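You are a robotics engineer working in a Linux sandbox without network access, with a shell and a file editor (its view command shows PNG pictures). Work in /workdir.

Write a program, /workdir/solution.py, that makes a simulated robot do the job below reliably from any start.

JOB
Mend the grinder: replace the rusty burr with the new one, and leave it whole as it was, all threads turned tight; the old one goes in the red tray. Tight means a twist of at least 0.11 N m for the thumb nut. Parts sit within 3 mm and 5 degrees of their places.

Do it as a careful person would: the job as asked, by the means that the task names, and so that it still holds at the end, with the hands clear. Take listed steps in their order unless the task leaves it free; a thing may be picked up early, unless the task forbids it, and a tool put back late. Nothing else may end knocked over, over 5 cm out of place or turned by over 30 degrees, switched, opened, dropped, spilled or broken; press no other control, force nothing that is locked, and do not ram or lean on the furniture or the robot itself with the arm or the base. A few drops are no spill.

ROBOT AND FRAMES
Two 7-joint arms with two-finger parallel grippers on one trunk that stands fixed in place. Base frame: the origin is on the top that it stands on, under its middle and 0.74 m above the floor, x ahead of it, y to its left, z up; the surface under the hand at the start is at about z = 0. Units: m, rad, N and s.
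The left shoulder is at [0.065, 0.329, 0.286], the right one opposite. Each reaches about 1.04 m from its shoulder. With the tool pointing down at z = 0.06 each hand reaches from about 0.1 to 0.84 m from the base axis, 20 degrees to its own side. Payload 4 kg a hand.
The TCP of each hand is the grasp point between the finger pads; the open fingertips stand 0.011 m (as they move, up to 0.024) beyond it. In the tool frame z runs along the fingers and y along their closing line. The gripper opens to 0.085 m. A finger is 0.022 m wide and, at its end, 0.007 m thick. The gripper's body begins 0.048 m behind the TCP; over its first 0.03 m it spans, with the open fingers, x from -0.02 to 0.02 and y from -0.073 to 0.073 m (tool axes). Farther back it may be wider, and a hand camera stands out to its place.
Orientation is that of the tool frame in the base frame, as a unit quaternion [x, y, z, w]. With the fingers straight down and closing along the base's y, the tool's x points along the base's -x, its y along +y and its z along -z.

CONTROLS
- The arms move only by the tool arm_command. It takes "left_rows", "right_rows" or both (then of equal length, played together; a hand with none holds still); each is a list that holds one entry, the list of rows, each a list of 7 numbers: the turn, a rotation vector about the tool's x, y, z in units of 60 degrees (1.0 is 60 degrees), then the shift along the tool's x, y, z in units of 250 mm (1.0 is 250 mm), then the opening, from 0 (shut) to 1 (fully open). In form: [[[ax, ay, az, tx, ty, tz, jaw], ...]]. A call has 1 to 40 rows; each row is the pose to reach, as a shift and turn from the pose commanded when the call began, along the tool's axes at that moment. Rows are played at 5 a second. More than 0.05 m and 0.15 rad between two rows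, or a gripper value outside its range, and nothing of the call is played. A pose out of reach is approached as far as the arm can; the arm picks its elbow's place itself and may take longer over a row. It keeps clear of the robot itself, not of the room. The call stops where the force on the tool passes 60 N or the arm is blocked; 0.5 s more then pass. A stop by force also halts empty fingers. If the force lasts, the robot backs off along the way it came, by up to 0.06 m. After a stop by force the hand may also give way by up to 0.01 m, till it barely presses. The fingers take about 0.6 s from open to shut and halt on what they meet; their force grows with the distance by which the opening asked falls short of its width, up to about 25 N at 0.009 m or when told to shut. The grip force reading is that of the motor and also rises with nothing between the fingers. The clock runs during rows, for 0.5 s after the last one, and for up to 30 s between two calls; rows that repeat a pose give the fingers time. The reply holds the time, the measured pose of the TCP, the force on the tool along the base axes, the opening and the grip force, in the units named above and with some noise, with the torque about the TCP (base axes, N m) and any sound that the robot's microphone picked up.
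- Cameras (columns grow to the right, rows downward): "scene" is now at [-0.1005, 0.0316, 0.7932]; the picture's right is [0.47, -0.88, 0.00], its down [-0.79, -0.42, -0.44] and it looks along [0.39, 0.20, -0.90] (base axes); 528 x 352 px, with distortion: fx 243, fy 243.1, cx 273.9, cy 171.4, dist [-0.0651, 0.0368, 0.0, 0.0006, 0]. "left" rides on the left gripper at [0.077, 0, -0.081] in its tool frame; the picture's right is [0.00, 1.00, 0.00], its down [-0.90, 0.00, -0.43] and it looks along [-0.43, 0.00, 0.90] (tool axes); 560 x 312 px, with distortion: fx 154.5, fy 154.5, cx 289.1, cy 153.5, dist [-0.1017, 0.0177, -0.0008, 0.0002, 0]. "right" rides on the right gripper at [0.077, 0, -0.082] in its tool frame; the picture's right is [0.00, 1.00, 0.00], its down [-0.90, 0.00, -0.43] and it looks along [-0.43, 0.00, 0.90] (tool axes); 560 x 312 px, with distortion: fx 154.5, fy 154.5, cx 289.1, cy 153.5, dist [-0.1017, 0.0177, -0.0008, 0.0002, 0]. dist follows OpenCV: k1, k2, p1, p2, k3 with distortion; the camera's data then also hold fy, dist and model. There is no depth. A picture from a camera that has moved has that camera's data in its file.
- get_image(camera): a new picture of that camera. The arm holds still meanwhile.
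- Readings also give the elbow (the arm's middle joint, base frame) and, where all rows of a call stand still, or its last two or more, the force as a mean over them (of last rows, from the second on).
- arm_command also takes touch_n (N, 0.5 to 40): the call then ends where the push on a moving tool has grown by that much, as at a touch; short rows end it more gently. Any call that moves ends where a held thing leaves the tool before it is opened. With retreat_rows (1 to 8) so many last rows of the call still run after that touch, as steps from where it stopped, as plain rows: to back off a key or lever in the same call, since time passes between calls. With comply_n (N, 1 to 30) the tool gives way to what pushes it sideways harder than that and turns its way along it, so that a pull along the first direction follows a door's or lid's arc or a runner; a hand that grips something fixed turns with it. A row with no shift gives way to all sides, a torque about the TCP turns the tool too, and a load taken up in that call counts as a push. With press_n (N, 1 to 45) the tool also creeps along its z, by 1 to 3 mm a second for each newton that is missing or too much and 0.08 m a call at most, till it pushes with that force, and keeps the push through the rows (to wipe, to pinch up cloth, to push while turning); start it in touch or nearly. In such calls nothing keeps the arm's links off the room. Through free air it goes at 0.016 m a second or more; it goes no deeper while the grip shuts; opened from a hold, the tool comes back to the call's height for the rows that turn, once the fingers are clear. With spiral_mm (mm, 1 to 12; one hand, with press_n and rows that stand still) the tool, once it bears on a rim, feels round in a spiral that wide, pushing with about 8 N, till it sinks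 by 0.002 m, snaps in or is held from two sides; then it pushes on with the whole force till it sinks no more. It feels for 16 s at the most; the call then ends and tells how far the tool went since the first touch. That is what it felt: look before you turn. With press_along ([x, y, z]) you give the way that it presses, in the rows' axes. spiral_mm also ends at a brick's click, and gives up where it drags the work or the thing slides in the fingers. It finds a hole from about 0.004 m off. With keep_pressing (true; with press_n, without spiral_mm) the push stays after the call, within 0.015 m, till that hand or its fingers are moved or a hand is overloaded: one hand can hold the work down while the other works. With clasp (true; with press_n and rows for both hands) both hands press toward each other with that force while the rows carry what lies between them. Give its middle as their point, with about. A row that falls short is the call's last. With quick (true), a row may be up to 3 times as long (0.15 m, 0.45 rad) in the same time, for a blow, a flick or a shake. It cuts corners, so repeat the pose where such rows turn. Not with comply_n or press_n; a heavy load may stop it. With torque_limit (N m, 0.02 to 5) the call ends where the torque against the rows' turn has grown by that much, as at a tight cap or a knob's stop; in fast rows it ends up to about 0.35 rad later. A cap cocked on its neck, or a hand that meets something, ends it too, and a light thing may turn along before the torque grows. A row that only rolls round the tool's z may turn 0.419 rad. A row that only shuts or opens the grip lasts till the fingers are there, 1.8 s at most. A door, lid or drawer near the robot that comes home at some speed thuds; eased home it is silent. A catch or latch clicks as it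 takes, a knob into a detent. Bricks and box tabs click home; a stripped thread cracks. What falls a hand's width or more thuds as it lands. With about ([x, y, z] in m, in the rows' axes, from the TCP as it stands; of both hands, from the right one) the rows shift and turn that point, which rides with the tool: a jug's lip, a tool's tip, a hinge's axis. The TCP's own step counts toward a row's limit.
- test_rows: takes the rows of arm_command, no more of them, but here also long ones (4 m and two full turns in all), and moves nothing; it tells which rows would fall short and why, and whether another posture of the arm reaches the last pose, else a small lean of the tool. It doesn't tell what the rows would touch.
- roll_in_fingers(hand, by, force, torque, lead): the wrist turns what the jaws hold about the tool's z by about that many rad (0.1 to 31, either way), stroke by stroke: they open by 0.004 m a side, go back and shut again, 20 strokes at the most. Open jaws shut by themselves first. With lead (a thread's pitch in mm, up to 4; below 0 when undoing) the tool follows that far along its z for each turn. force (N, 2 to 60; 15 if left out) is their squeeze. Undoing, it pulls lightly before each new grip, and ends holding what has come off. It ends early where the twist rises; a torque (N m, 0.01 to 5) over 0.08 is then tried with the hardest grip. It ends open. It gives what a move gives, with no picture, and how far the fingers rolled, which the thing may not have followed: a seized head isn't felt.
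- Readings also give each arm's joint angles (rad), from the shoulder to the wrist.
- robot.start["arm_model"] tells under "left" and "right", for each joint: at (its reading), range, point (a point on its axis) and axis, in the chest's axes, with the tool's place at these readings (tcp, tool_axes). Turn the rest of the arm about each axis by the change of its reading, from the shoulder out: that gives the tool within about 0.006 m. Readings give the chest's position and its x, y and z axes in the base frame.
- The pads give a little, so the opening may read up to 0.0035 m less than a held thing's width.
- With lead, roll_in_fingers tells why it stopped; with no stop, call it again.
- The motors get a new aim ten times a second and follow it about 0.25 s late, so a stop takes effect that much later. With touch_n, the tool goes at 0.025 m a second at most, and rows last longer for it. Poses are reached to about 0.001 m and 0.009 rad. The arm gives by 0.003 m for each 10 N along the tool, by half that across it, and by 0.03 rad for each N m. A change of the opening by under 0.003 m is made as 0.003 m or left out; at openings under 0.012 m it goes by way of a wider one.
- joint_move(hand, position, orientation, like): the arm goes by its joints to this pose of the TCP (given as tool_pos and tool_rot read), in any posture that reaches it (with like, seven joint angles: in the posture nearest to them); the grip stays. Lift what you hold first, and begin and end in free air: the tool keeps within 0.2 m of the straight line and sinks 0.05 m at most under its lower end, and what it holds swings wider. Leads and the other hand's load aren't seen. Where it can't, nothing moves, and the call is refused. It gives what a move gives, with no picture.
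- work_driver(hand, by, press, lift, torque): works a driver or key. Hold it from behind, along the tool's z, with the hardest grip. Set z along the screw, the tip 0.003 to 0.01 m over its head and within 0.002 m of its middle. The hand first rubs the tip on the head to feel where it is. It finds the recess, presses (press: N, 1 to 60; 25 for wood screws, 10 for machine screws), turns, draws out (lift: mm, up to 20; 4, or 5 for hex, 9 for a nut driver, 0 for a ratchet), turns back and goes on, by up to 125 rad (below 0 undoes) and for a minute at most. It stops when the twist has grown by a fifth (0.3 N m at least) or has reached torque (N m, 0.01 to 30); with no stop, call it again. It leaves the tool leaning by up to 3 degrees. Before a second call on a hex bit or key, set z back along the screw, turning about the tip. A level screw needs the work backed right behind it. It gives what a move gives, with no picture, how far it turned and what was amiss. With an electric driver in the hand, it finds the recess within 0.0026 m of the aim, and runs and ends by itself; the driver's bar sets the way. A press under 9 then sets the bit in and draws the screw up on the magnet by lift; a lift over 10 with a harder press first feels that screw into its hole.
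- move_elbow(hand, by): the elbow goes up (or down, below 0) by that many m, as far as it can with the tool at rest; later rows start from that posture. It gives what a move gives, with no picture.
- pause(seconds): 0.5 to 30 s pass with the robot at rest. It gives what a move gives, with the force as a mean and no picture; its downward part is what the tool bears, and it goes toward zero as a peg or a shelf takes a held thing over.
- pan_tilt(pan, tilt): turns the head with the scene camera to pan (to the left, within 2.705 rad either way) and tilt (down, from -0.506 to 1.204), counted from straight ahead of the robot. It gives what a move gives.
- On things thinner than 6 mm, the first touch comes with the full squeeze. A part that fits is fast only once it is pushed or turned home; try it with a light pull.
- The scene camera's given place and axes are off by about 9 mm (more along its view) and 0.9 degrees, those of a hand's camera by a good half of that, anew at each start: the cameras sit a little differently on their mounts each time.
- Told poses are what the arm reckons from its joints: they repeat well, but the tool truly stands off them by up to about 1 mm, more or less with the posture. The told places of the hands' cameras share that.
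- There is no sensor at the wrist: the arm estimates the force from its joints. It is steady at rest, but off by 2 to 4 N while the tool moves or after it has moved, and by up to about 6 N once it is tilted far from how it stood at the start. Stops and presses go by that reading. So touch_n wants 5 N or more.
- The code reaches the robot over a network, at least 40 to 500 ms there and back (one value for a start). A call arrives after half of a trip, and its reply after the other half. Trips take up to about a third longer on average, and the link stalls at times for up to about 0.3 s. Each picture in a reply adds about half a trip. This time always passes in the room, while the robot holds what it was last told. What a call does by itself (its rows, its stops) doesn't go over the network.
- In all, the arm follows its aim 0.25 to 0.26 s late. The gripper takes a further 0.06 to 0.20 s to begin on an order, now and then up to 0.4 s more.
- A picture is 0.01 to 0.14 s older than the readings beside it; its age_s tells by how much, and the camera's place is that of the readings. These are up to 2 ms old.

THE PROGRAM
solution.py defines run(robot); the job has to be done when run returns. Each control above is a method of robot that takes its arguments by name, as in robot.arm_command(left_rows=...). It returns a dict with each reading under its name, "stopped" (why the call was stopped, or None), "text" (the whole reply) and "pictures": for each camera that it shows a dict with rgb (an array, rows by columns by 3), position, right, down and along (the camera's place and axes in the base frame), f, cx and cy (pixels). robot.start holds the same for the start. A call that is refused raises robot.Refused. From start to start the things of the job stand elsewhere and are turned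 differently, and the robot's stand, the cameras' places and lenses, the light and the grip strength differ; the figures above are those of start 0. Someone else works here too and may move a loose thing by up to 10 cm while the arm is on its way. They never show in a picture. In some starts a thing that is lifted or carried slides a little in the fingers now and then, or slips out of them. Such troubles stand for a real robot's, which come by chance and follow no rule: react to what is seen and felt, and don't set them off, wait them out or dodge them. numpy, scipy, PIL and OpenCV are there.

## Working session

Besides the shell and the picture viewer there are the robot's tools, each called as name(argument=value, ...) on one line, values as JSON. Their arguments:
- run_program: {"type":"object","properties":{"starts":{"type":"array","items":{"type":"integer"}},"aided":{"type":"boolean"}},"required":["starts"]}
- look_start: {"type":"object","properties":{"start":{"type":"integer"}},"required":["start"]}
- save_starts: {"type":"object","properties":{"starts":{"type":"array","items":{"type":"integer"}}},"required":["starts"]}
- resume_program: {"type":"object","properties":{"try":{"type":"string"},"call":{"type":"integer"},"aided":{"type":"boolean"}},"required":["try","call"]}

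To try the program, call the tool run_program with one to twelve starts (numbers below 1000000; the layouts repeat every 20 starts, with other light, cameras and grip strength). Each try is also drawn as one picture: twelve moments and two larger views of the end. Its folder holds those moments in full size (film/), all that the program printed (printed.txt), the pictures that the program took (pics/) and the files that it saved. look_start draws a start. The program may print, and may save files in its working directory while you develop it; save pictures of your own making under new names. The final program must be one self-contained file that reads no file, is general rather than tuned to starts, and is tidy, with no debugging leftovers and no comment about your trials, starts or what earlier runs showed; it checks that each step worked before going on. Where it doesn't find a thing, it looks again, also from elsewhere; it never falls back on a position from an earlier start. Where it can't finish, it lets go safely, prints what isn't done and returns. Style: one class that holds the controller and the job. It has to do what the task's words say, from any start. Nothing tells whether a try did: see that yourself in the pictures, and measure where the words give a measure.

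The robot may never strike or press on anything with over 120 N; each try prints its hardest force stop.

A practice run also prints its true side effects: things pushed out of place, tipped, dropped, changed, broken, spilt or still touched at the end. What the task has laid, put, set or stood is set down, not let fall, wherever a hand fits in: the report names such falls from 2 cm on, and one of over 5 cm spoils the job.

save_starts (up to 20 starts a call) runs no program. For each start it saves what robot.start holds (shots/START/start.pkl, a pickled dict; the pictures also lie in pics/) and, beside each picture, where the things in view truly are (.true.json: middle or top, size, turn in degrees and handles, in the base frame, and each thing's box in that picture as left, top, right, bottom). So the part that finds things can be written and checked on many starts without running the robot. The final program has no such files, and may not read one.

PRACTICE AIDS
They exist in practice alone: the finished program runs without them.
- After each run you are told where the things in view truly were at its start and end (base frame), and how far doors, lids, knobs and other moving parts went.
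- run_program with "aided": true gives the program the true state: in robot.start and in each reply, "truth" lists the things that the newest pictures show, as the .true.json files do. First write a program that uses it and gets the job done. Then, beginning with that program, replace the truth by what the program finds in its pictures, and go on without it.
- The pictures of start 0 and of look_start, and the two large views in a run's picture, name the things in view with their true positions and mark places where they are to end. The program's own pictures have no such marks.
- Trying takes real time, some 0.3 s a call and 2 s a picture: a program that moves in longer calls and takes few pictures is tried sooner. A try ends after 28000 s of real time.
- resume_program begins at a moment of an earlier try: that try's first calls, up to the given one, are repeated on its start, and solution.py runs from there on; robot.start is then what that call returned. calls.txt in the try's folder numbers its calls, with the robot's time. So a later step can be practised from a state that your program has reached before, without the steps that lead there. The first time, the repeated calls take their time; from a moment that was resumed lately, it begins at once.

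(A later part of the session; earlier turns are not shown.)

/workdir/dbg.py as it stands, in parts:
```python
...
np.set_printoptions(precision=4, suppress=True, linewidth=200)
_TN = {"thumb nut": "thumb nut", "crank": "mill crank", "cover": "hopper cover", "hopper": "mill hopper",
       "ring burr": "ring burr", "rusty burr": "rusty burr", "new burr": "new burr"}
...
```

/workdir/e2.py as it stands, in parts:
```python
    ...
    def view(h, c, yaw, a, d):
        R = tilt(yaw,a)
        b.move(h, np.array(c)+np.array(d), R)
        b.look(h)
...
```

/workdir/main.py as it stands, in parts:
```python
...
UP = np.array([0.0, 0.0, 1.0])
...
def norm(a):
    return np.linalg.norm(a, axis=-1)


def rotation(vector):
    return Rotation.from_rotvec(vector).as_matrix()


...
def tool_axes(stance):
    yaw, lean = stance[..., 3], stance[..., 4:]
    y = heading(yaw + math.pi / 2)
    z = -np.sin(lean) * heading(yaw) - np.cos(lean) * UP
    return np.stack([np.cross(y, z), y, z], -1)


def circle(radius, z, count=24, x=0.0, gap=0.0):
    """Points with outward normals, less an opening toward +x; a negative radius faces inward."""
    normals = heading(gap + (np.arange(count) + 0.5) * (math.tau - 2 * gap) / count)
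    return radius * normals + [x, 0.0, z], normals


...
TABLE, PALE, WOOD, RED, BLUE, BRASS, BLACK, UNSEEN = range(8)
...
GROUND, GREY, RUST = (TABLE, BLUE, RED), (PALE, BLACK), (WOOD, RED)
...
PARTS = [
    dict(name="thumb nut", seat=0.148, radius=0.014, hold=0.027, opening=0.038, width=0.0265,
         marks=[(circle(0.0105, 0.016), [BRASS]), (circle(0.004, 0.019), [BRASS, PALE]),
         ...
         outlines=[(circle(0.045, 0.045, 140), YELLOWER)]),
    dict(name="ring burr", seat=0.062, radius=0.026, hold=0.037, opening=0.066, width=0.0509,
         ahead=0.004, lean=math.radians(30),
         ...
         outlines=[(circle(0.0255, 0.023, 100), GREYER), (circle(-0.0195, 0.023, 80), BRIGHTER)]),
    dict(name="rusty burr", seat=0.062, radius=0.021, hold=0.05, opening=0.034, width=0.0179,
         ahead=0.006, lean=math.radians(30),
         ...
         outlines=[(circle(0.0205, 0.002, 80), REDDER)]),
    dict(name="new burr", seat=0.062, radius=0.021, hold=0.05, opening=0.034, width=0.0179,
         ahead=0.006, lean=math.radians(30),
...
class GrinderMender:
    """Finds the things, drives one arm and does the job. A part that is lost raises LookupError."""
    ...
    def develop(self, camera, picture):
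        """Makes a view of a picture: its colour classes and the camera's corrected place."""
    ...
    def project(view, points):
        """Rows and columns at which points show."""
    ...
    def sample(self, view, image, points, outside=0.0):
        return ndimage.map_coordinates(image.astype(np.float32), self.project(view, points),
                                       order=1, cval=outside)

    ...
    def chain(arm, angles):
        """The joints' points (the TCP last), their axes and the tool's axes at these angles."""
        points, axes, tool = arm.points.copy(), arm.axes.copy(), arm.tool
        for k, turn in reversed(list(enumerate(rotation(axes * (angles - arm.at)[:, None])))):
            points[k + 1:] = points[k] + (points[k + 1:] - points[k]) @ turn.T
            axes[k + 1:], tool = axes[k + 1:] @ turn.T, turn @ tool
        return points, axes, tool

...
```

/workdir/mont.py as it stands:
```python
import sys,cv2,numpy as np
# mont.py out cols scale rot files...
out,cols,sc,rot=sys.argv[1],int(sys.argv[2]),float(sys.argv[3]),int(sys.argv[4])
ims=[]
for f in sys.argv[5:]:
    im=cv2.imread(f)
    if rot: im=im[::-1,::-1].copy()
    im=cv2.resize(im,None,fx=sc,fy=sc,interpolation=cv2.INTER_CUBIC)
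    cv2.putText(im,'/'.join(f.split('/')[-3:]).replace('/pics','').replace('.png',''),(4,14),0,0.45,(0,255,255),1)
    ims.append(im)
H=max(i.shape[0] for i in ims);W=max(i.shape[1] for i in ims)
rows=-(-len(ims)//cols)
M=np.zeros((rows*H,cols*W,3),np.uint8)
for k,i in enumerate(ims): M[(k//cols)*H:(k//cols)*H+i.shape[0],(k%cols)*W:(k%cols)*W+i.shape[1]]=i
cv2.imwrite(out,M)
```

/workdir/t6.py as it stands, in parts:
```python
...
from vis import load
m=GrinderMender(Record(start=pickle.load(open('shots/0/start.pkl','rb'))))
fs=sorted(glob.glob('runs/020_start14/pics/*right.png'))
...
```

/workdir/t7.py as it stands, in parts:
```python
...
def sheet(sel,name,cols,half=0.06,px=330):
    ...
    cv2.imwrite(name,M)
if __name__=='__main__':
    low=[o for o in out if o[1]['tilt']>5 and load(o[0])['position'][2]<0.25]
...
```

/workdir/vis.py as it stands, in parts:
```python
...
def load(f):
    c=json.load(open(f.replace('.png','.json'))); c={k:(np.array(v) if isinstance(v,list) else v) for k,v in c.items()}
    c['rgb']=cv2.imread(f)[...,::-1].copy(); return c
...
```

View /workdir/pics/m1.png

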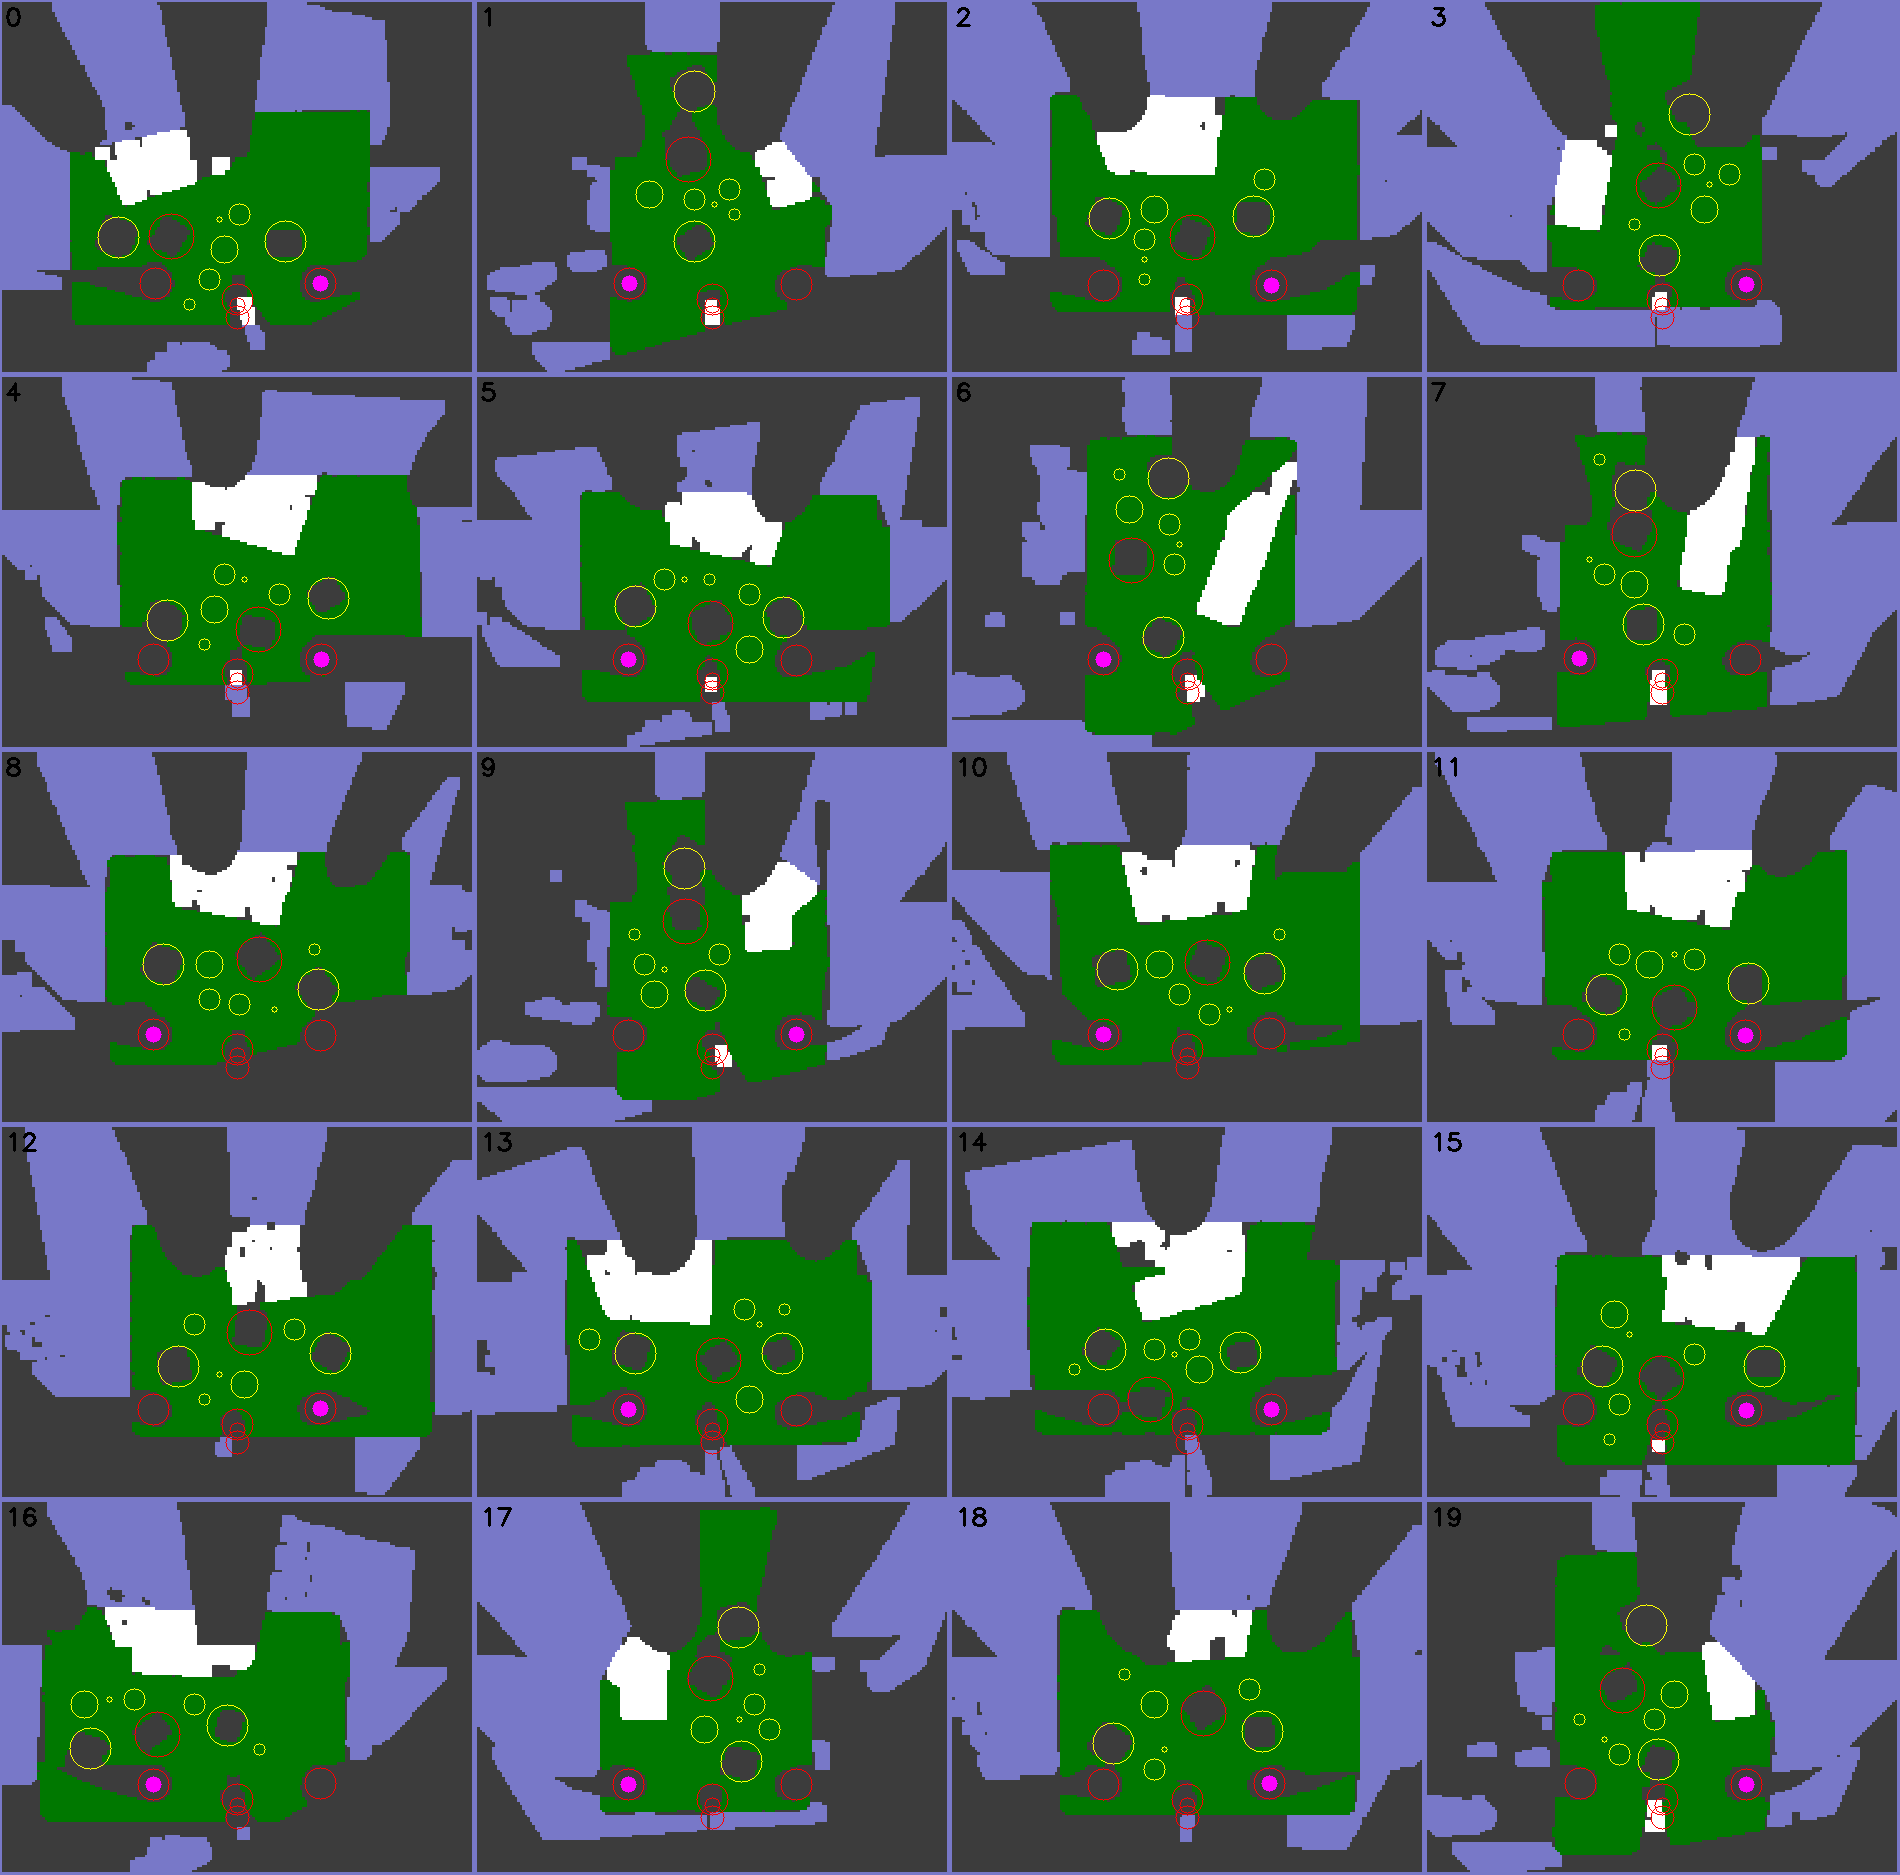

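```bash
cd /workdir; cat > t4.py <<'E'
import pickle,re,sys,numpy as np,glob
from main import *
np.set_printoptions(precision=2,suppress=True,linewidth=200)
def sim(m,q,path,W=np.ones(7)):
    arm=m.arms[m.hand]
    for st in path:
        for _ in range(2):
            p,a,t=m.chain(arm,q); J=np.hstack([np.cross(a,p[7]-p[:7]),a]).T
            e=np.r_[st[:3]-p[7],Rotation.from_matrix(tool_axes(st)@t.T).as_rotvec()]
            q=q+W*(np.linalg.pinv(J*W,1e-3)@e)
    return q
for d in sorted(glob.glob('runs/021_start*')):
    s=int(d.split('start')[1]); st=pickle.load(open(f'shots/{s%20}/start.pkl','rb')); m=GrinderMender(Record(start=st))
    L=open(d+'/log.txt').read().split('\n'); m.hand=[l for l in L if 'end; cpu' in l][0].split()[-1]
    R=[(np.array(x[0].split(),float),np.array(x[1].split(),float)) for l in L for x in re.findall(r'@ \[(.*?)\].* q \[(.*?)\]',l)]
    n=0
    for (a,qa),(b,qb) in zip(R,R[1:]):
        if norm(a[:3]-b[:3])<0.003 and abs(a[3]-b[3])>2 and n<4:
            n+=1; q=sim(m,qa,np.linspace(a,b,20)[1:]); print(s,'roll %.1f'%(b[3]-a[3]),'from',qa[[0,2,6]],'true',qb[[0,2,6]],'pred',q[[0,2,6]])
E
python3 t4.py
```

```text
0 roll 2.5 from [1.26 0.01 0.  ] true [ 1.04 -0.55  2.28] pred [ 1.05 -0.53  2.29]
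0 roll -5.0 from [ 1.05 -0.55  2.28] true [ 1.55  0.76 -2.18] pred [ 1.47  0.52 -2.27]
0 roll 5.0 from [ 1.55  0.76 -2.18] true [ 1.04 -0.56  2.27] pred [ 1.14 -0.3   2.39]
0 roll -5.0 from [ 1.05 -0.56  2.27] true [ 1.55  0.75 -2.18] pred [ 1.46  0.5  -2.28]
11 roll 2.5 from [ 1.16 -0.08 -0.04] true [ 0.4  -1.05  2.04] pred [ 0.79 -0.52  2.32]
11 roll -5.0 from [ 0.4  -1.05  2.04] true [ 2.28  1.39 -1.86] pred [ 1.22 -0.01 -2.51]
11 roll 2.3 from [ 2.53  1.57 -1.89] true [1.27 0.04 0.  ] pred [2.21 1.07 0.12]
11 roll -2.5 from [ 1.2  -0.04 -0.01] true [ 2.13  1.12 -2.08] pred [ 1.54  0.36 -2.4 ]
12 roll 2.5 from [ 0.42 -0.4  -0.18] true [ 0.03 -1.06  1.91] pred [ 0.03 -1.06  1.91]
12 roll -5.0 from [ 0.03 -1.06  1.91] true [ 1.29  0.82 -2.07] pred [ 0.86  0.21 -2.39]
12 roll 5.0 from [ 1.29  0.82 -2.07] true [ 0.07 -0.97  1.97] pred [ 0.41 -0.41  2.31]
12 roll -5.0 from [ 0.07 -0.97  1.96] true [ 1.34  0.89 -2.03] pred [ 0.92  0.28 -2.35]
13 roll 2.5 from [1.2  0.16 0.09] true [ 1.8   1.06 -1.94] pred [ 1.64  0.78 -2.09]
13 roll -5.0 from [ 1.8   1.05 -1.93] true [ 0.48 -0.91  2.02] pred [ 0.94 -0.21  2.41]
13 roll 5.0 from [ 0.48 -0.91  2.02] true [ 1.72  0.91 -2.03] pred [ 1.34  0.35 -2.32]
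13 roll -5.0 from [ 1.72  0.9  -2.02] true [ 0.44 -0.97  1.98] pred [ 0.84 -0.34  2.35]
14 roll -3.6 from [ 1.28 -0.35  2.33] true [ 1.89  0.59 -0.75] pred [ 1.87  0.56 -0.77]
14 roll 3.6 from [ 1.89  0.59 -0.75] true [ 1.11 -0.64  2.17] pred [ 1.3  -0.32  2.35]
14 roll -4.8 from [ 1.12 -0.64  2.16] true [ 1.91  0.62 -1.93] pred [ 1.89  0.58 -1.95]
14 roll 4.8 from [ 1.91  0.62 -1.93] true [ 1.11 -0.64  2.17] pred [ 1.13 -0.6   2.19]
16 roll -5.0 from [-0.36 -0.37 -2.44] true [-0.14 -0.15  2.56] pred [-0.19 -0.2   2.55]
16 roll 5.0 from [-0.14 -0.15  2.56] true [-2.02 -1.02 -1.07] pred [-0.31 -0.32 -2.44]
16 roll -2.5 from [-1.93 -0.84 -1.17] true [0.03 0.01 0.03] pred [-1.12 -0.83  0.46]
16 roll -2.5 from [0.02 0.01 0.04] true [1.49 1.25 2.05] pred [0.13 0.11 2.52]
17 roll 2.7 from [0.71 0.1  0.26] true [ 1.1   0.8  -2.08] pred [ 1.08  0.77 -2.08]
17 roll 5.0 from [ 0.34 -0.58  2.21] true [ 1.06  0.73 -2.11] pred [ 1.04  0.68 -2.14]
17 roll 5.0 from [ 0.34 -0.57  2.2 ] true [ 1.07  0.74 -2.11] pred [ 1.04  0.68 -2.13]
17 roll 5.0 from [ 0.35 -0.56  2.21] true [ 1.07  0.74 -2.11] pred [ 1.04  0.69 -2.13]
18 roll 2.5 from [ 0.67 -0.06 -0.04] true [ 0.22 -0.67  2.16] pred [ 0.22 -0.68  2.16]
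18 roll -5.0 from [ 0.22 -0.67  2.16] true [ 1.44  1.05 -1.96] pred [ 1.1   0.54 -2.24]
18 roll 5.0 from [ 1.43  1.05 -1.96] true [ 0.04 -0.97  1.97] pred [ 0.55 -0.2   2.42]
18 roll 5.0 from [ 1.39  0.98 -2.  ] true [ 0.05 -0.96  1.97] pred [ 0.51 -0.26  2.38]
19 roll 2.5 from [0.99 0.22 0.1 ] true [ 0.74 -0.37  2.35] pred [ 0.76 -0.33  2.37]
19 roll 5.0 from [ 1.17  0.67 -2.2 ] true [ 0.68 -0.52  2.29] pred [ 0.73 -0.41  2.34]
19 roll 5.0 from [ 1.14  0.58 -2.24] true [ 0.68 -0.55  2.26] pred [ 0.7 -0.5  2.3]
19 roll 5.0 from [ 1.2   0.72 -2.19] true [ 0.67 -0.58  2.25] pred [ 0.75 -0.36  2.36]
5 roll 2.5 from [ 0.9  -0.28 -0.12] true [ 1.76  0.83 -2.12] pred [ 1.32  0.25 -2.39]
5 roll -5.0 from [ 1.76  0.83 -2.12] true [ 0.33 -1.14  1.88] pred [ 0.89 -0.3   2.38]
5 roll 5.0 from [ 0.33 -1.14  1.88] true [ 1.92  1.08 -1.97] pred [ 1.19  0.08 -2.46]
5 roll -5.0 from [ 1.91  1.08 -1.96] true [ 0.37 -1.08  1.94] pred [ 1.04 -0.1   2.47]
8 roll 2.3 from [ 1.05  0.22 -0.08] true [ 1.38  0.81 -2.06] pred [ 1.37  0.8  -2.07]
8 roll -5.0 from [ 1.38  0.81 -2.06] true [ 0.6  -0.57  2.21] pred [ 0.66 -0.45  2.27]
8 roll 5.0 from [ 0.6  -0.57  2.21] true [ 1.34  0.72 -2.12] pred [ 1.32  0.69 -2.13]
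8 roll -5.0 from [ 1.34  0.72 -2.12] true [ 0.6  -0.56  2.22] pred [ 0.61 -0.54  2.22]
9 roll 2.5 from [0.92 0.42 0.18] true [ 0.62 -0.41  2.35] pred [ 0.73 -0.1   2.47]
9 roll 5.0 from [ 1.02  0.72 -2.2 ] true [ 0.55 -0.61  2.27] pred [ 0.66 -0.29  2.4 ]
9 roll -5.0 from [ 0.55 -0.61  2.27] true [ 1.01  0.66 -2.23] pred [ 0.92  0.4  -2.33]
9 roll 5.0 from [ 1.01  0.66 -2.22] true [ 0.57 -0.56  2.3 ] pred [ 0.63 -0.36  2.37]
```

```bash
cd /workdir; for s in 17 12 9; do sed -n 8,19p runs/021_start$s/log.txt | cut -c1-200; head -8 runs/021_start$s/calls.txt | cut -c1-250; done; python3 mont.py pics/m2.png 3 1.1 0 shots/{3,17,11,12,9,14}/pics/000_scene.png
```

```text
   0.0   < search ([ 0.152 -0.116  0.   ], 0.9998)
   0.0   < search ([ 0.688 -0.104  0.   ], 0.9324)
   0.0   < choose_hand {'left': np.float64(1.0358123134518413), 'right': np.float64(3.691752822646252)}
   0.0     @ [ 0.3628  0.1011  0.3849  0.002  -0.    ] NO F [0. 0. 0.] gap 0.0852 q [ 0.28  0.18 -0.45  1.43  0.08  1.55  2.41]   
   0.0 > stow (right) 
   4.9   < joint_move True
   7.4   < joint_move True
   7.4 > calibrate () 
   7.4 > swing_to ([0.5329 0.0675 0.327  0.8825 0.    ]) 
  10.5   < joint_move True
  10.5     @ [0.5332 0.0672 0.365  0.8825 0.    ] ok F [-1.6  1.1  1.6] gap 0.0852 q [ 0.49  0.58 -0.04  0.88  0.02  1.69  1.74]   
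  10.5   look left here [0.5332 0.0672 0.365  0.8825 0.    ] joints [ 0.49  0.58 -0.04  0.88  0.02  1.69  1.74]
1 4.9 s joint_move
2 7.4 s joint_move
3 10.5 s joint_move
4 11.0 s get_image
5 16.9 s arm_command
6 19.4 s arm_command
7 19.9 s get_image
8 25.1 s arm_command
   0.0   < search ([0.232 0.252 0.   ], 0.9945)
   0.0   < search ([ 0.288 -0.372  0.   ], 0.9649)
   0.0   < choose_hand {'left': np.float64(4.772546810714434), 'right': np.float64(3.015142475590417)}
   0.0     @ [ 0.309  -0.2148  0.4059  6.2812 -0.    ] NO F [0. 0. 0.] gap 0.0850 q [ 1.46 -0.19  0.83  1.65  0.14  1.62  2.51]   
   0.0 > stow (left) 
   4.5   < joint_move True
   6.4   < joint_move True
   6.4 > calibrate () 
   6.4 > swing_to ([ 0.4357 -0.0913  0.327   5.6863  0.    ]) 
   9.6   < joint_move True
   9.6     @ [ 0.4358 -0.0913  0.3649  5.6863  0.    ] ok F [0.  1.3 0.2] gap 0.0850 q [ 0.54  0.32 -0.04  1.29  0.01  1.54  1.97]   
   9.6   look right here [ 0.4358 -0.0913  0.3649  5.6863  0.    ] joints [ 0.54  0.32 -0.04  1.29  0.01  1.54  1.97]
1 4.5 s joint_move
2 6.4 s joint_move
3 9.6 s joint_move
4 9.6 s get_image
5 12.1 s arm_command
6 12.1 s get_image
7 17.4 s arm_command
8 17.5 s get_image
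   0.0   < search ([0.748 0.096 0.   ], 0.8817)
   0.0   < search ([0.236 0.028 0.   ], 1.0074)
   0.0   < choose_hand {'left': np.float64(2.7069284411623795), 'right': np.float64(0.762099379758706)}
   0.0     @ [ 0.3718 -0.0592  0.3957  6.2812  0.    ] NO F [0. 0. 0.] gap 0.0853 q [ 0.7   0.24 -0.02  1.3   0.    1.6   2.42]   
   0.0 > stow (left) 
   4.9   < joint_move True
   7.2   < joint_move True
   7.2 > calibrate () 
   7.2 > swing_to ([0.5676 0.0548 0.327  5.5196 0.    ]) 
   7.2   < joint_move False
   7.2     @ [ 0.3717 -0.0591  0.3958  6.2812  0.    ] NO F [-0.1  0.   0.3] gap 0.0853 q [ 0.7   0.24 -0.02  1.3   0.    1.6   2.42] goal [0.5676 0.0548 0.365  5.5196 0.    ]  
   7.2   look right here [ 0.3717 -0.0591  0.3958  6.2812  0.    ] joints [ 0.7   0.24 -0.02  1.3   0.    1.6   2.42]
1 4.9 s joint_move
2 7.2 s joint_move
3 8.0 s get_image
4 11.1 s arm_command
5 11.5 s get_image
6 16.0 s arm_command
7 16.4 s get_image
8 20.7 s arm_command
```

View /workdir/pics/m2.png

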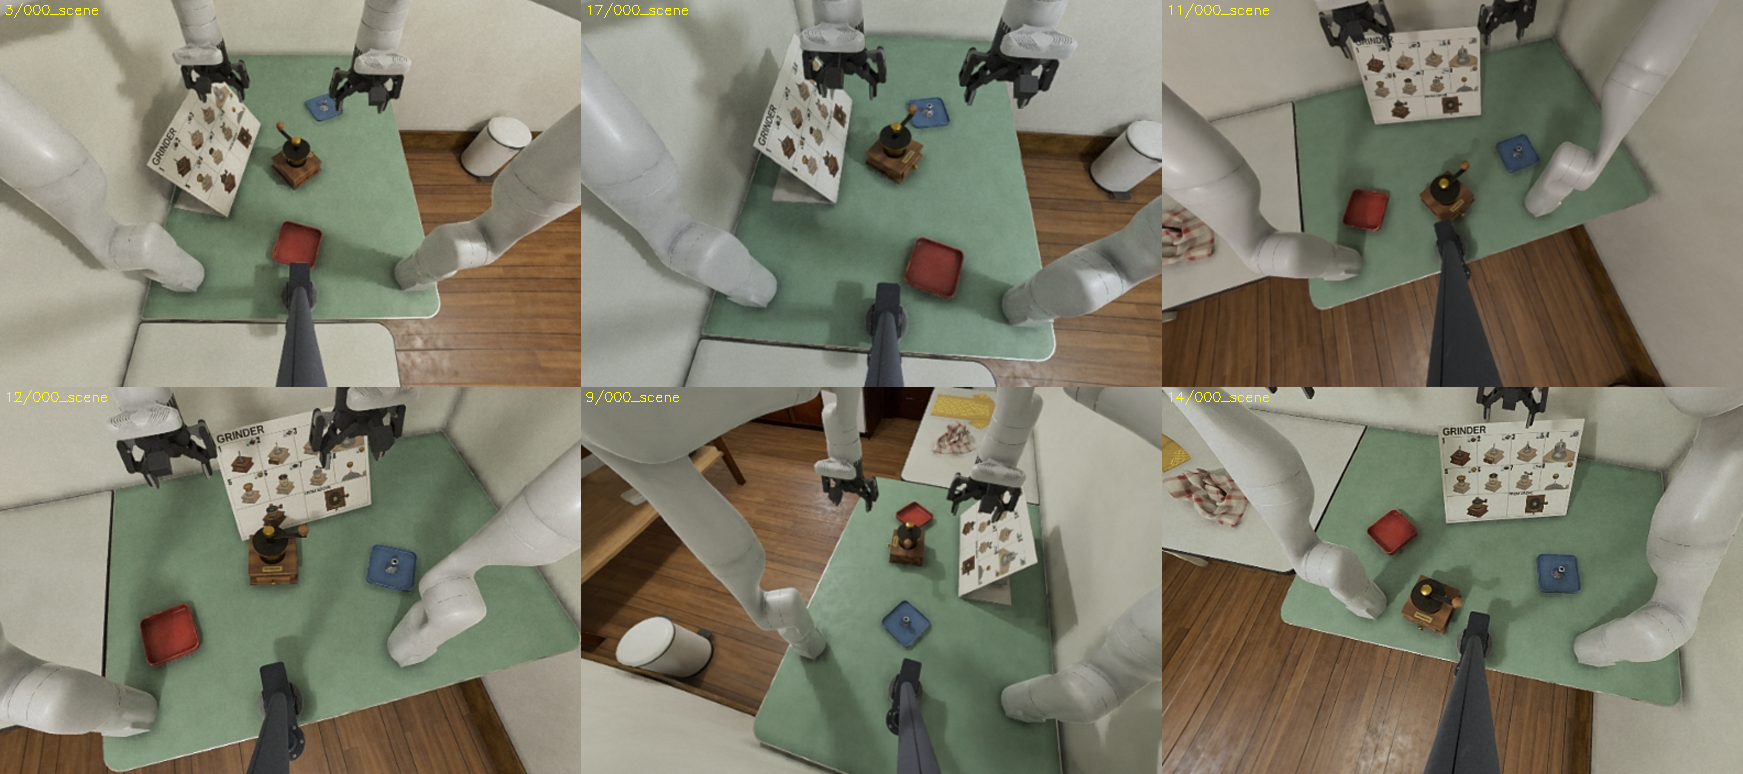

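View /workdir/runs/021_start17/film.png

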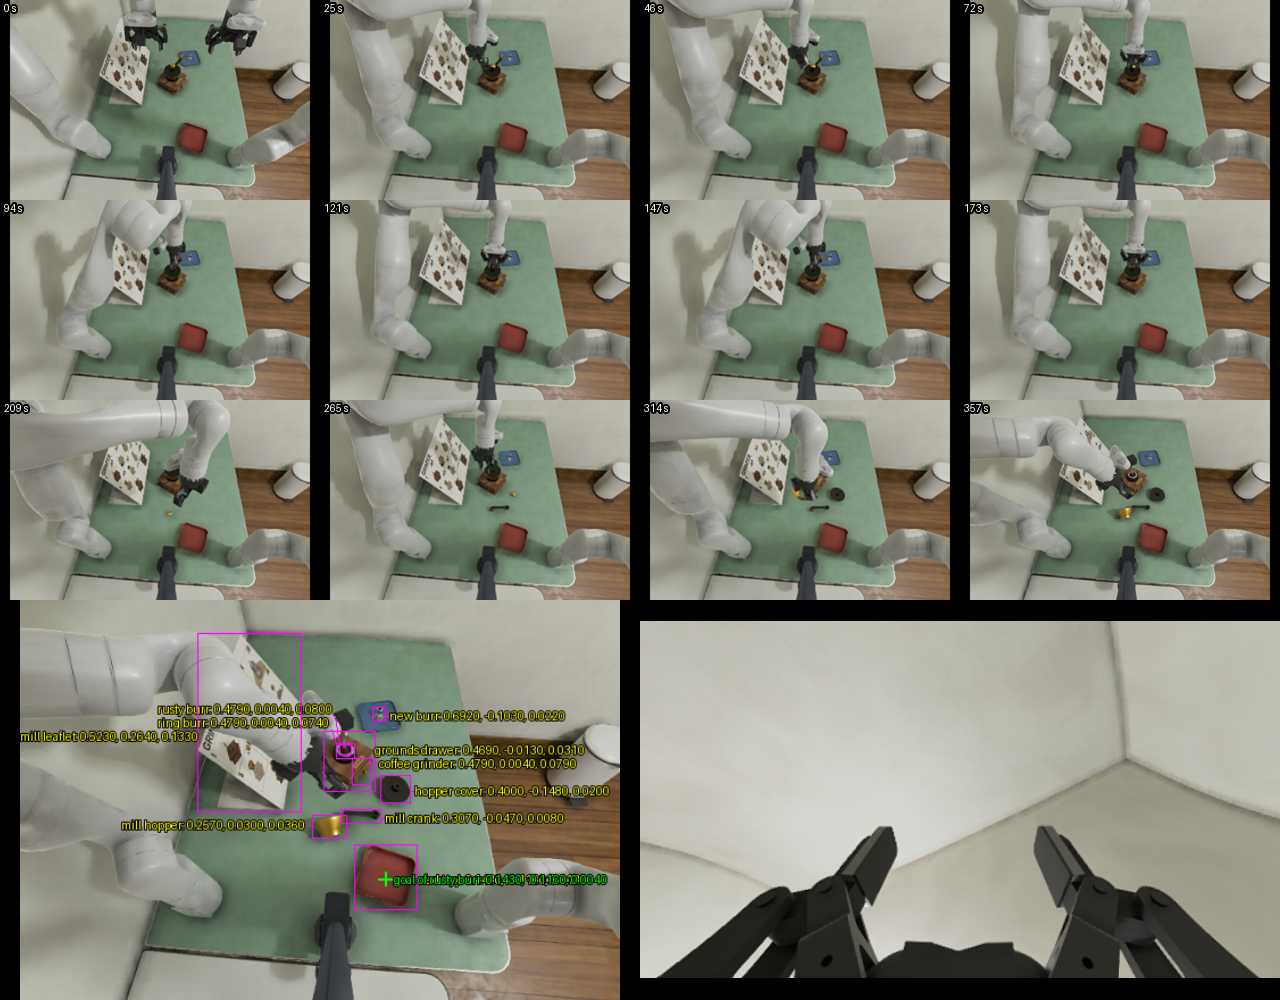

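```bash
cd /workdir; cat > t8.py <<'E'
from t7 import *
# upright close-ups: picture taken right after a DROP with tilt 0
up=[]
for d in sorted(glob.glob('runs/021_start*')):
    pics=[f for f in sorted(glob.glob(d+'/pics/*.png')) if '/000_' not in f]
    L=open(d+'/log.txt').read().split('\n'); k=-1; cur=None; mount=np.zeros(6)
    for l in L:
        if ' mount ' in l: mount=np.array([float(x) for x in l.split('[')[1].rstrip(']').split()])
        if '  look ' in l: k+=1
        if 'TRUTH' in l: cur=ast.literal_eval(l.split('TRUTH ')[1])
        if ' PART ' in l and cur and cur['tilt']==0: up.append((pics[k],cur,mount)); cur=None
pickle.dump(out+up,open('drops.pkl','wb'))
print(len(up))
sheet([o for o in up if 'nut' in o[1]['name']][:8]+[o for o in up if 'ring' in o[1]['name']][:2]+[o for o in up if 'new' in o[1]['name']][:2],'pics/d_nut.png',4,0.03)
E
python3 t8.py
```

```text
26
```

View /workdir/pics/d_nut.png

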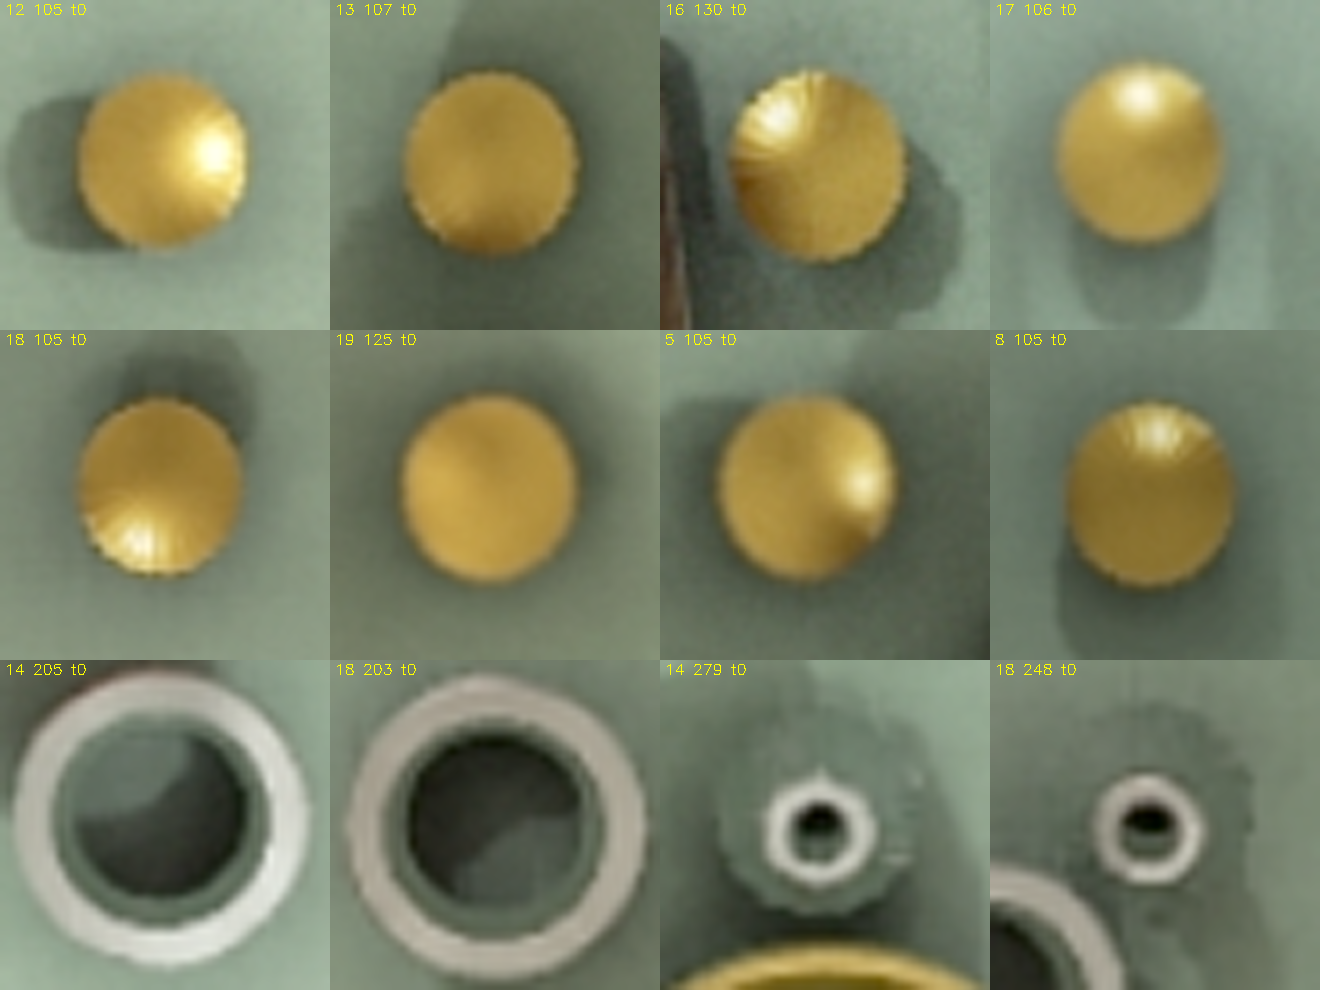

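```bash
cd /workdir; cp main.py main_v2.py; cat > m1.py <<'E'
from main_v2 import *
def turned(*profile, x=0.0):
    return np.concatenate([circle(r/1000, z/1000, 20, x)[0] for r, z in profile])
ANY=tuple(range(UNSEEN))
DARK=(BLACK,WOOD)
BODY={
 'thumb nut':[(turned((13.5,5.5),(13.5,16),(7,19)),(BRASS,)),(turned((9,0),(9,5)),(BRASS,)),(turned((3,0)),DARK)],
 'crank':[(turned((9,15),(13,21),(13,27),(8,34),x=0.084),RUST),(turned((5,9),(6,15),x=0.084),RUST),(turned((12,0),(12,12)),GREY),
          (np.array([(x,y,z) for x in (0.01,0.09) for y in (-0.007,0.007) for z in (0.005,0.009)]),GREY)],
 'cover':[(turned((41,0),(45.5,6),(45.5,9)),GREY),(turned((12,9),(12,23)),GREY)],
 'hopper':[(turned((24,9),(45,37),(45,45)),(BRASS,WOOD)),(turned((24,0),(24,9)),(BRASS,WOOD))],
 'ring burr':[(turned((25.5,23)),(PALE,)),(turned((25.5,0),(25.5,23)),ANY),(turned((19.5,24)),ANY)],
 'rusty burr':[(turned((20.5,0),(20.5,2),(9,22)),RUST),(turned((9,22),(9,36)),RUST)],
 'new burr':[(turned((9,22),(9,36)),(PALE,)),(turned((20.5,0),(20.5,2),(9,22)),ANY),(turned((20.5,0)),ANY+(7,)),(turned((5.3,36)),ANY)]}
TILTS={'thumb nut':[0,90,180],'crank':[0,74,-74],'cover':[0],'hopper':[0,68,180],'ring burr':[0,90],'rusty burr':[0,109],'new burr':[0,109]}
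def lying(name,tilt):
    R=rotation([math.radians(tilt),0,0]); S=[p@R.T for p,_ in BODY[name]]
    low=min(p[:,2].min() for p in S); c=S[0].mean(0)
    return [p-[c[0],c[1],low] for p in S]
class M(GrinderMender):
    def prep(self,view):
        img=np.log(cv2.GaussianBlur(view.rgb,(0,0),0.6)+15)
        g=cv2.Sobel(img,-1,1,0)/8+1j*cv2.Sobel(img,-1,0,1)/8
        view.grain=((g*g).mean(2)/((np.abs(g)**2).mean(2)+0.03**2)).astype(np.complex64)
    def render(self,view,name,solids,pose,z):
        R=rotation(pose[2]*UP); W=[p@R.T+[pose[0],pose[1],z] for p in solids]
        P=[self.project(view,p).T[:,::-1] for p in W]
        allp=np.concatenate(P); lo=np.floor(allp.min(0)).astype(int)-4; size=np.ceil(allp.max(0)).astype(int)+5-lo
        img=np.zeros(3*size[::-1],np.uint8); cols=list(dict.fromkeys(k for _,k in BODY[name]))
        for k in np.argsort([-norm(p.mean(0)-view.eye) for p in W]):
            cv2.fillConvexPoly(img,cv2.convexHull(np.rint((P[k]-lo)*3+1).astype(np.int32)),cols.index(BODY[name][k][1])+1)
        masks=[cv2.resize((img==k+1).astype(np.float32),tuple(size),interpolation=cv2.INTER_AREA) for k in range(len(cols))]
        return lo,cols,masks
    def fit(self,view,name,solids,pose,z,slack):
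        lo,cols,masks=self.render(view,name,solids,pose,z); h,w=masks[0].shape
        if max(h,w)>200: return 0,pose,(0,0)
        def corr(img,t):
            win=cv2.getRectSubPix(img,(w+2*slack,h+2*slack),(lo[0]+(w-1)/2,lo[1]+(h-1)/2))
            return cv2.matchTemplate(win,t.astype(np.float32),cv2.TM_CCORR)
        whole=sum(masks); T=0; col=1; n=0
        for kinds,m in zip(cols,masks):
            b=cv2.GaussianBlur(m,(0,0),0.6); T=T+(cv2.Sobel(b,-1,1,0)+1j*cv2.Sobel(b,-1,0,1))**2
            if len(kinds)<UNSEEN and m.sum()>3:
                layer=view.layers[kinds]; rim=np.clip(cv2.dilate(m,np.ones((5,5)))-cv2.dilate(whole,np.ones((2,2))),0,1)
                s=corr(layer,m**2/(m**2).sum())
                if rim.sum()>3: s=s-0.5*corr(layer,rim/rim.sum())
                col=col*np.maximum(s,0.01); n+=1
        T=T/np.abs(T).sum()
        edge=np.maximum(corr(view.gr,T.real)+corr(view.gi,T.imag),0)
        col=col**(1/max(n,1))
        S=np.sqrt(edge*col); i,j=np.unravel_index(S.argmax(),S.shape)
        a=np.array([pose[0],pose[1],z+solids[0][:,2].mean()]); px=self.project(view,a)+[i-slack,j-slack]
        p=self.unproject(view,px,a[2])
        return S[i,j],np.r_[p[:2],pose[2]],(edge[i,j],col[i,j])
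    def unproject(self,view,px,z):
        L=view.picture; K=np.array([[L['f'],0,L['cx']],[0,L['fy'],L['cy']],[0,0,1.]])
        q=cv2.undistortPointsIter(np.array(px,float)[::-1].reshape(1,1,2),K,np.array(L['dist']),None,None,(3,30,1e-6))[0,0]
        r=np.r_[q,1]@view.axes; return view.eye+r*(z-view.eye[2])/r[2]
    def seeds(self,view,name,near,span,z=0):
        pts,kinds=BODY[name][0]; r=np.ptp(pts[:,0])/2; h=z+pts[:,2].mean(); step=r/5; n=int(span/step)+10
        t=np.arange(-n,n+1)*step; G=np.concatenate(np.meshgrid(near[0]+t,near[1]+t,h,indexing='ij'),2)
        L=self.sample(view,view.layers[kinds],G); D=cv2.GaussianBlur(L,(0,0),3.5)-cv2.GaussianBlur(L,(0,0),8)
        ij=np.argwhere((D==ndimage.maximum_filter(D,7))&(D>0.08))
        d=norm(G[ij[:,0],ij[:,1],:2]-near[:2]); v=D[ij[:,0],ij[:,1]]*(1-0.5*d/span)
        return [G[i,j] for i,j in ij[np.argsort(-v)][:6]]
    def sight(self,view,name,near,span,z=0):
        self.prep(view); view.gr,view.gi=view.grain.real.copy(),view.grain.imag.copy()
        view.layers={k:np.isin(view.kinds,k).astype(np.float32) for _,k in BODY[name]}
        out=[]
        for seed in self.seeds(view,name,near,span,z):
            px=self.project(view,seed)
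            for tilt in TILTS[name]:
                S=lying(name,tilt); p=self.unproject(view,px,z+S[0][:,2].mean())
                yaws=np.radians(np.arange(0,360,12)) if name=='crank' or tilt%180 else [0.]
                slack=int(2+0.4*np.ptp(S[0][:,0])/2*view.picture['f']/norm(p-view.eye))
                b=max((self.fit(view,name,S,np.r_[p[:2],y],z,slack) for y in yaws),key=lambda x:x[0])
                if len(yaws)>1: b=max((self.fit(view,name,S,b[1]+[0,0,y],z,3) for y in np.radians(np.arange(-9,10,3))),key=lambda x:x[0])
                out.append((b[0],tilt,b[1],b[2]))
        return sorted(out,key=lambda x:-x[0])
if __name__=='__main__':
    import pickle,sys,time
    from vis import load
    from multiprocessing import Pool
    TN={"thumb nut":"thumb nut","mill crank":"crank","hopper cover":"cover","mill hopper":"hopper","ring burr":"ring burr","rusty burr":"rusty burr","new burr":"new burr"}
    st=pickle.load(open('shots/0/start.pkl','rb')); cv2.setNumThreads(1)
    def job(o):
        f,t,mount=o; m=M(Record(start=st)); m.mounts['left']=mount; view=m.develop('left',load(f)); name=TN[t['name']]; c=np.array(t['centre'])
        t0=time.process_time(); R=m.sight(view,name,c+[0.04,-0.03,0],0.2); dt=time.process_time()-t0
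        if not R: return '%s %s t%d NONE'%(f,name,t['tilt']),None
        s,tilt,pose,ec=R[0]; S=lying(name,tilt); W=np.concatenate(S); 
        mid=(rotation([math.radians(tilt),0,0])@[0.0425*(name=='crank'),0,t['size'][2]/2])-(BODY[name][0][0].mean(0)@rotation([math.radians(tilt),0,0]).T)
        mid=pose[:2]+(rotation(pose[2]*UP)@mid)[:2]
        alt=[r for r in R if r[1]!=tilt and norm(r[2][:2]-pose[:2])<0.03]; oth=[r for r in R if norm(r[2][:2]-pose[:2])>=0.03]
        txt='%s %-10s h%.2f t%3d -> %4d %.2f (e%.2f c%.2f) err %3.0f | alt %s | other %s | %.1fs'%(f[14:].replace('/pics','')[:-10],name,view.eye[2],t['tilt'],tilt,s,*ec,1000*norm(mid-c[:2]),'%d %.2f'%alt[0][1::-1] if alt else '-','%.2f'%oth[0][0] if oth else '-',dt)
        lo,cols,masks=m.render(view,name,S,pose,0); h,w=masks[0].shape; k=max(h,w)+6
        im=cv2.copyMakeBorder(cv2.imread(f),300,300,300,300,0)[300+lo[1]:300+lo[1]+k,300+lo[0]:300+lo[0]+k]; sc=240/k
        im=cv2.resize((255*(im/255.)**0.7).astype(np.uint8),(240,240),interpolation=cv2.INTER_CUBIC)
        for mk in masks:
            mm=np.zeros((k,k),np.float32); mm[:h,:w]=mk; cs,_=cv2.findContours((cv2.resize(mm,(240,240),interpolation=cv2.INTER_CUBIC)>0.5).astype(np.uint8),1,1); cv2.drawContours(im,cs,-1,(255,0,255),1)
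        cv2.putText(im,'%s t%d>%d %.2f'%(f[14:].replace('/pics','')[:-10],t['tilt'],tilt,s),(2,12),0,0.42,(0,255,255),1)
        return txt,(im if t['tilt']>5 and view.eye[2]<0.25 else None)
    D=sorted(pickle.load(open('drops.pkl','rb')),key=lambda o:(o[1]['name'],o[1]['tilt']))
    with Pool(8) as p: res=p.map(job,D)
    for t,_ in res: print(t)
    ims=[i for _,i in res if i is not None]; ims+=[ims[0]*0]*(-len(ims)%7)
    cv2.imwrite('pics/m1.png',np.vstack([np.hstack(ims[i:i+7]) for i in range(0,len(ims),7)]))
E
nproc; OMP_NUM_THREADS=1 python3 m1.py
```

```text
2multiprocessing.pool.RemoteTraceback: 
"""
Traceback (most recent call last):
  File "/workdir/m1.py", line 88, in job
    t0=time.process_time(); R=m.sight(view,name,c+[0.04,-0.03,0],0.2); dt=time.process_time()-t0
                              ~~~~~~~^^^^^^^^^^^^^^^^^^^^^^^^^^^^^^^^
  File "/workdir/m1.py", line 76, in sight
    b=max((self.fit(view,name,S,np.r_[p[:2],y],z,slack) for y in yaws),key=lambda x:x[0])
  File "/workdir/m1.py", line 76, in <genexpr>
    b=max((self.fit(view,name,S,np.r_[p[:2],y],z,slack) for y in yaws),key=lambda x:x[0])
           ~~~~~~~~^^^^^^^^^^^^^^^^^^^^^^^^^^^^^^^^^^^^
  File "/workdir/m1.py", line 54, in fit
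    return S[i,j],np.r_[p[:2],pose[2]],(edge[i,j],col[i,j])
                                                  ~~~^^^^^
TypeError: 'float' object is not subscriptable
"""

The above exception was the direct cause of the following exception:

Traceback (most recent call last):
  File "/workdir/m1.py", line 103, in <module>
    with Pool(8) as p: res=p.map(job,D)
                           ~~~~~^^^^^^^
TypeError: 'float' object is not subscriptable
```

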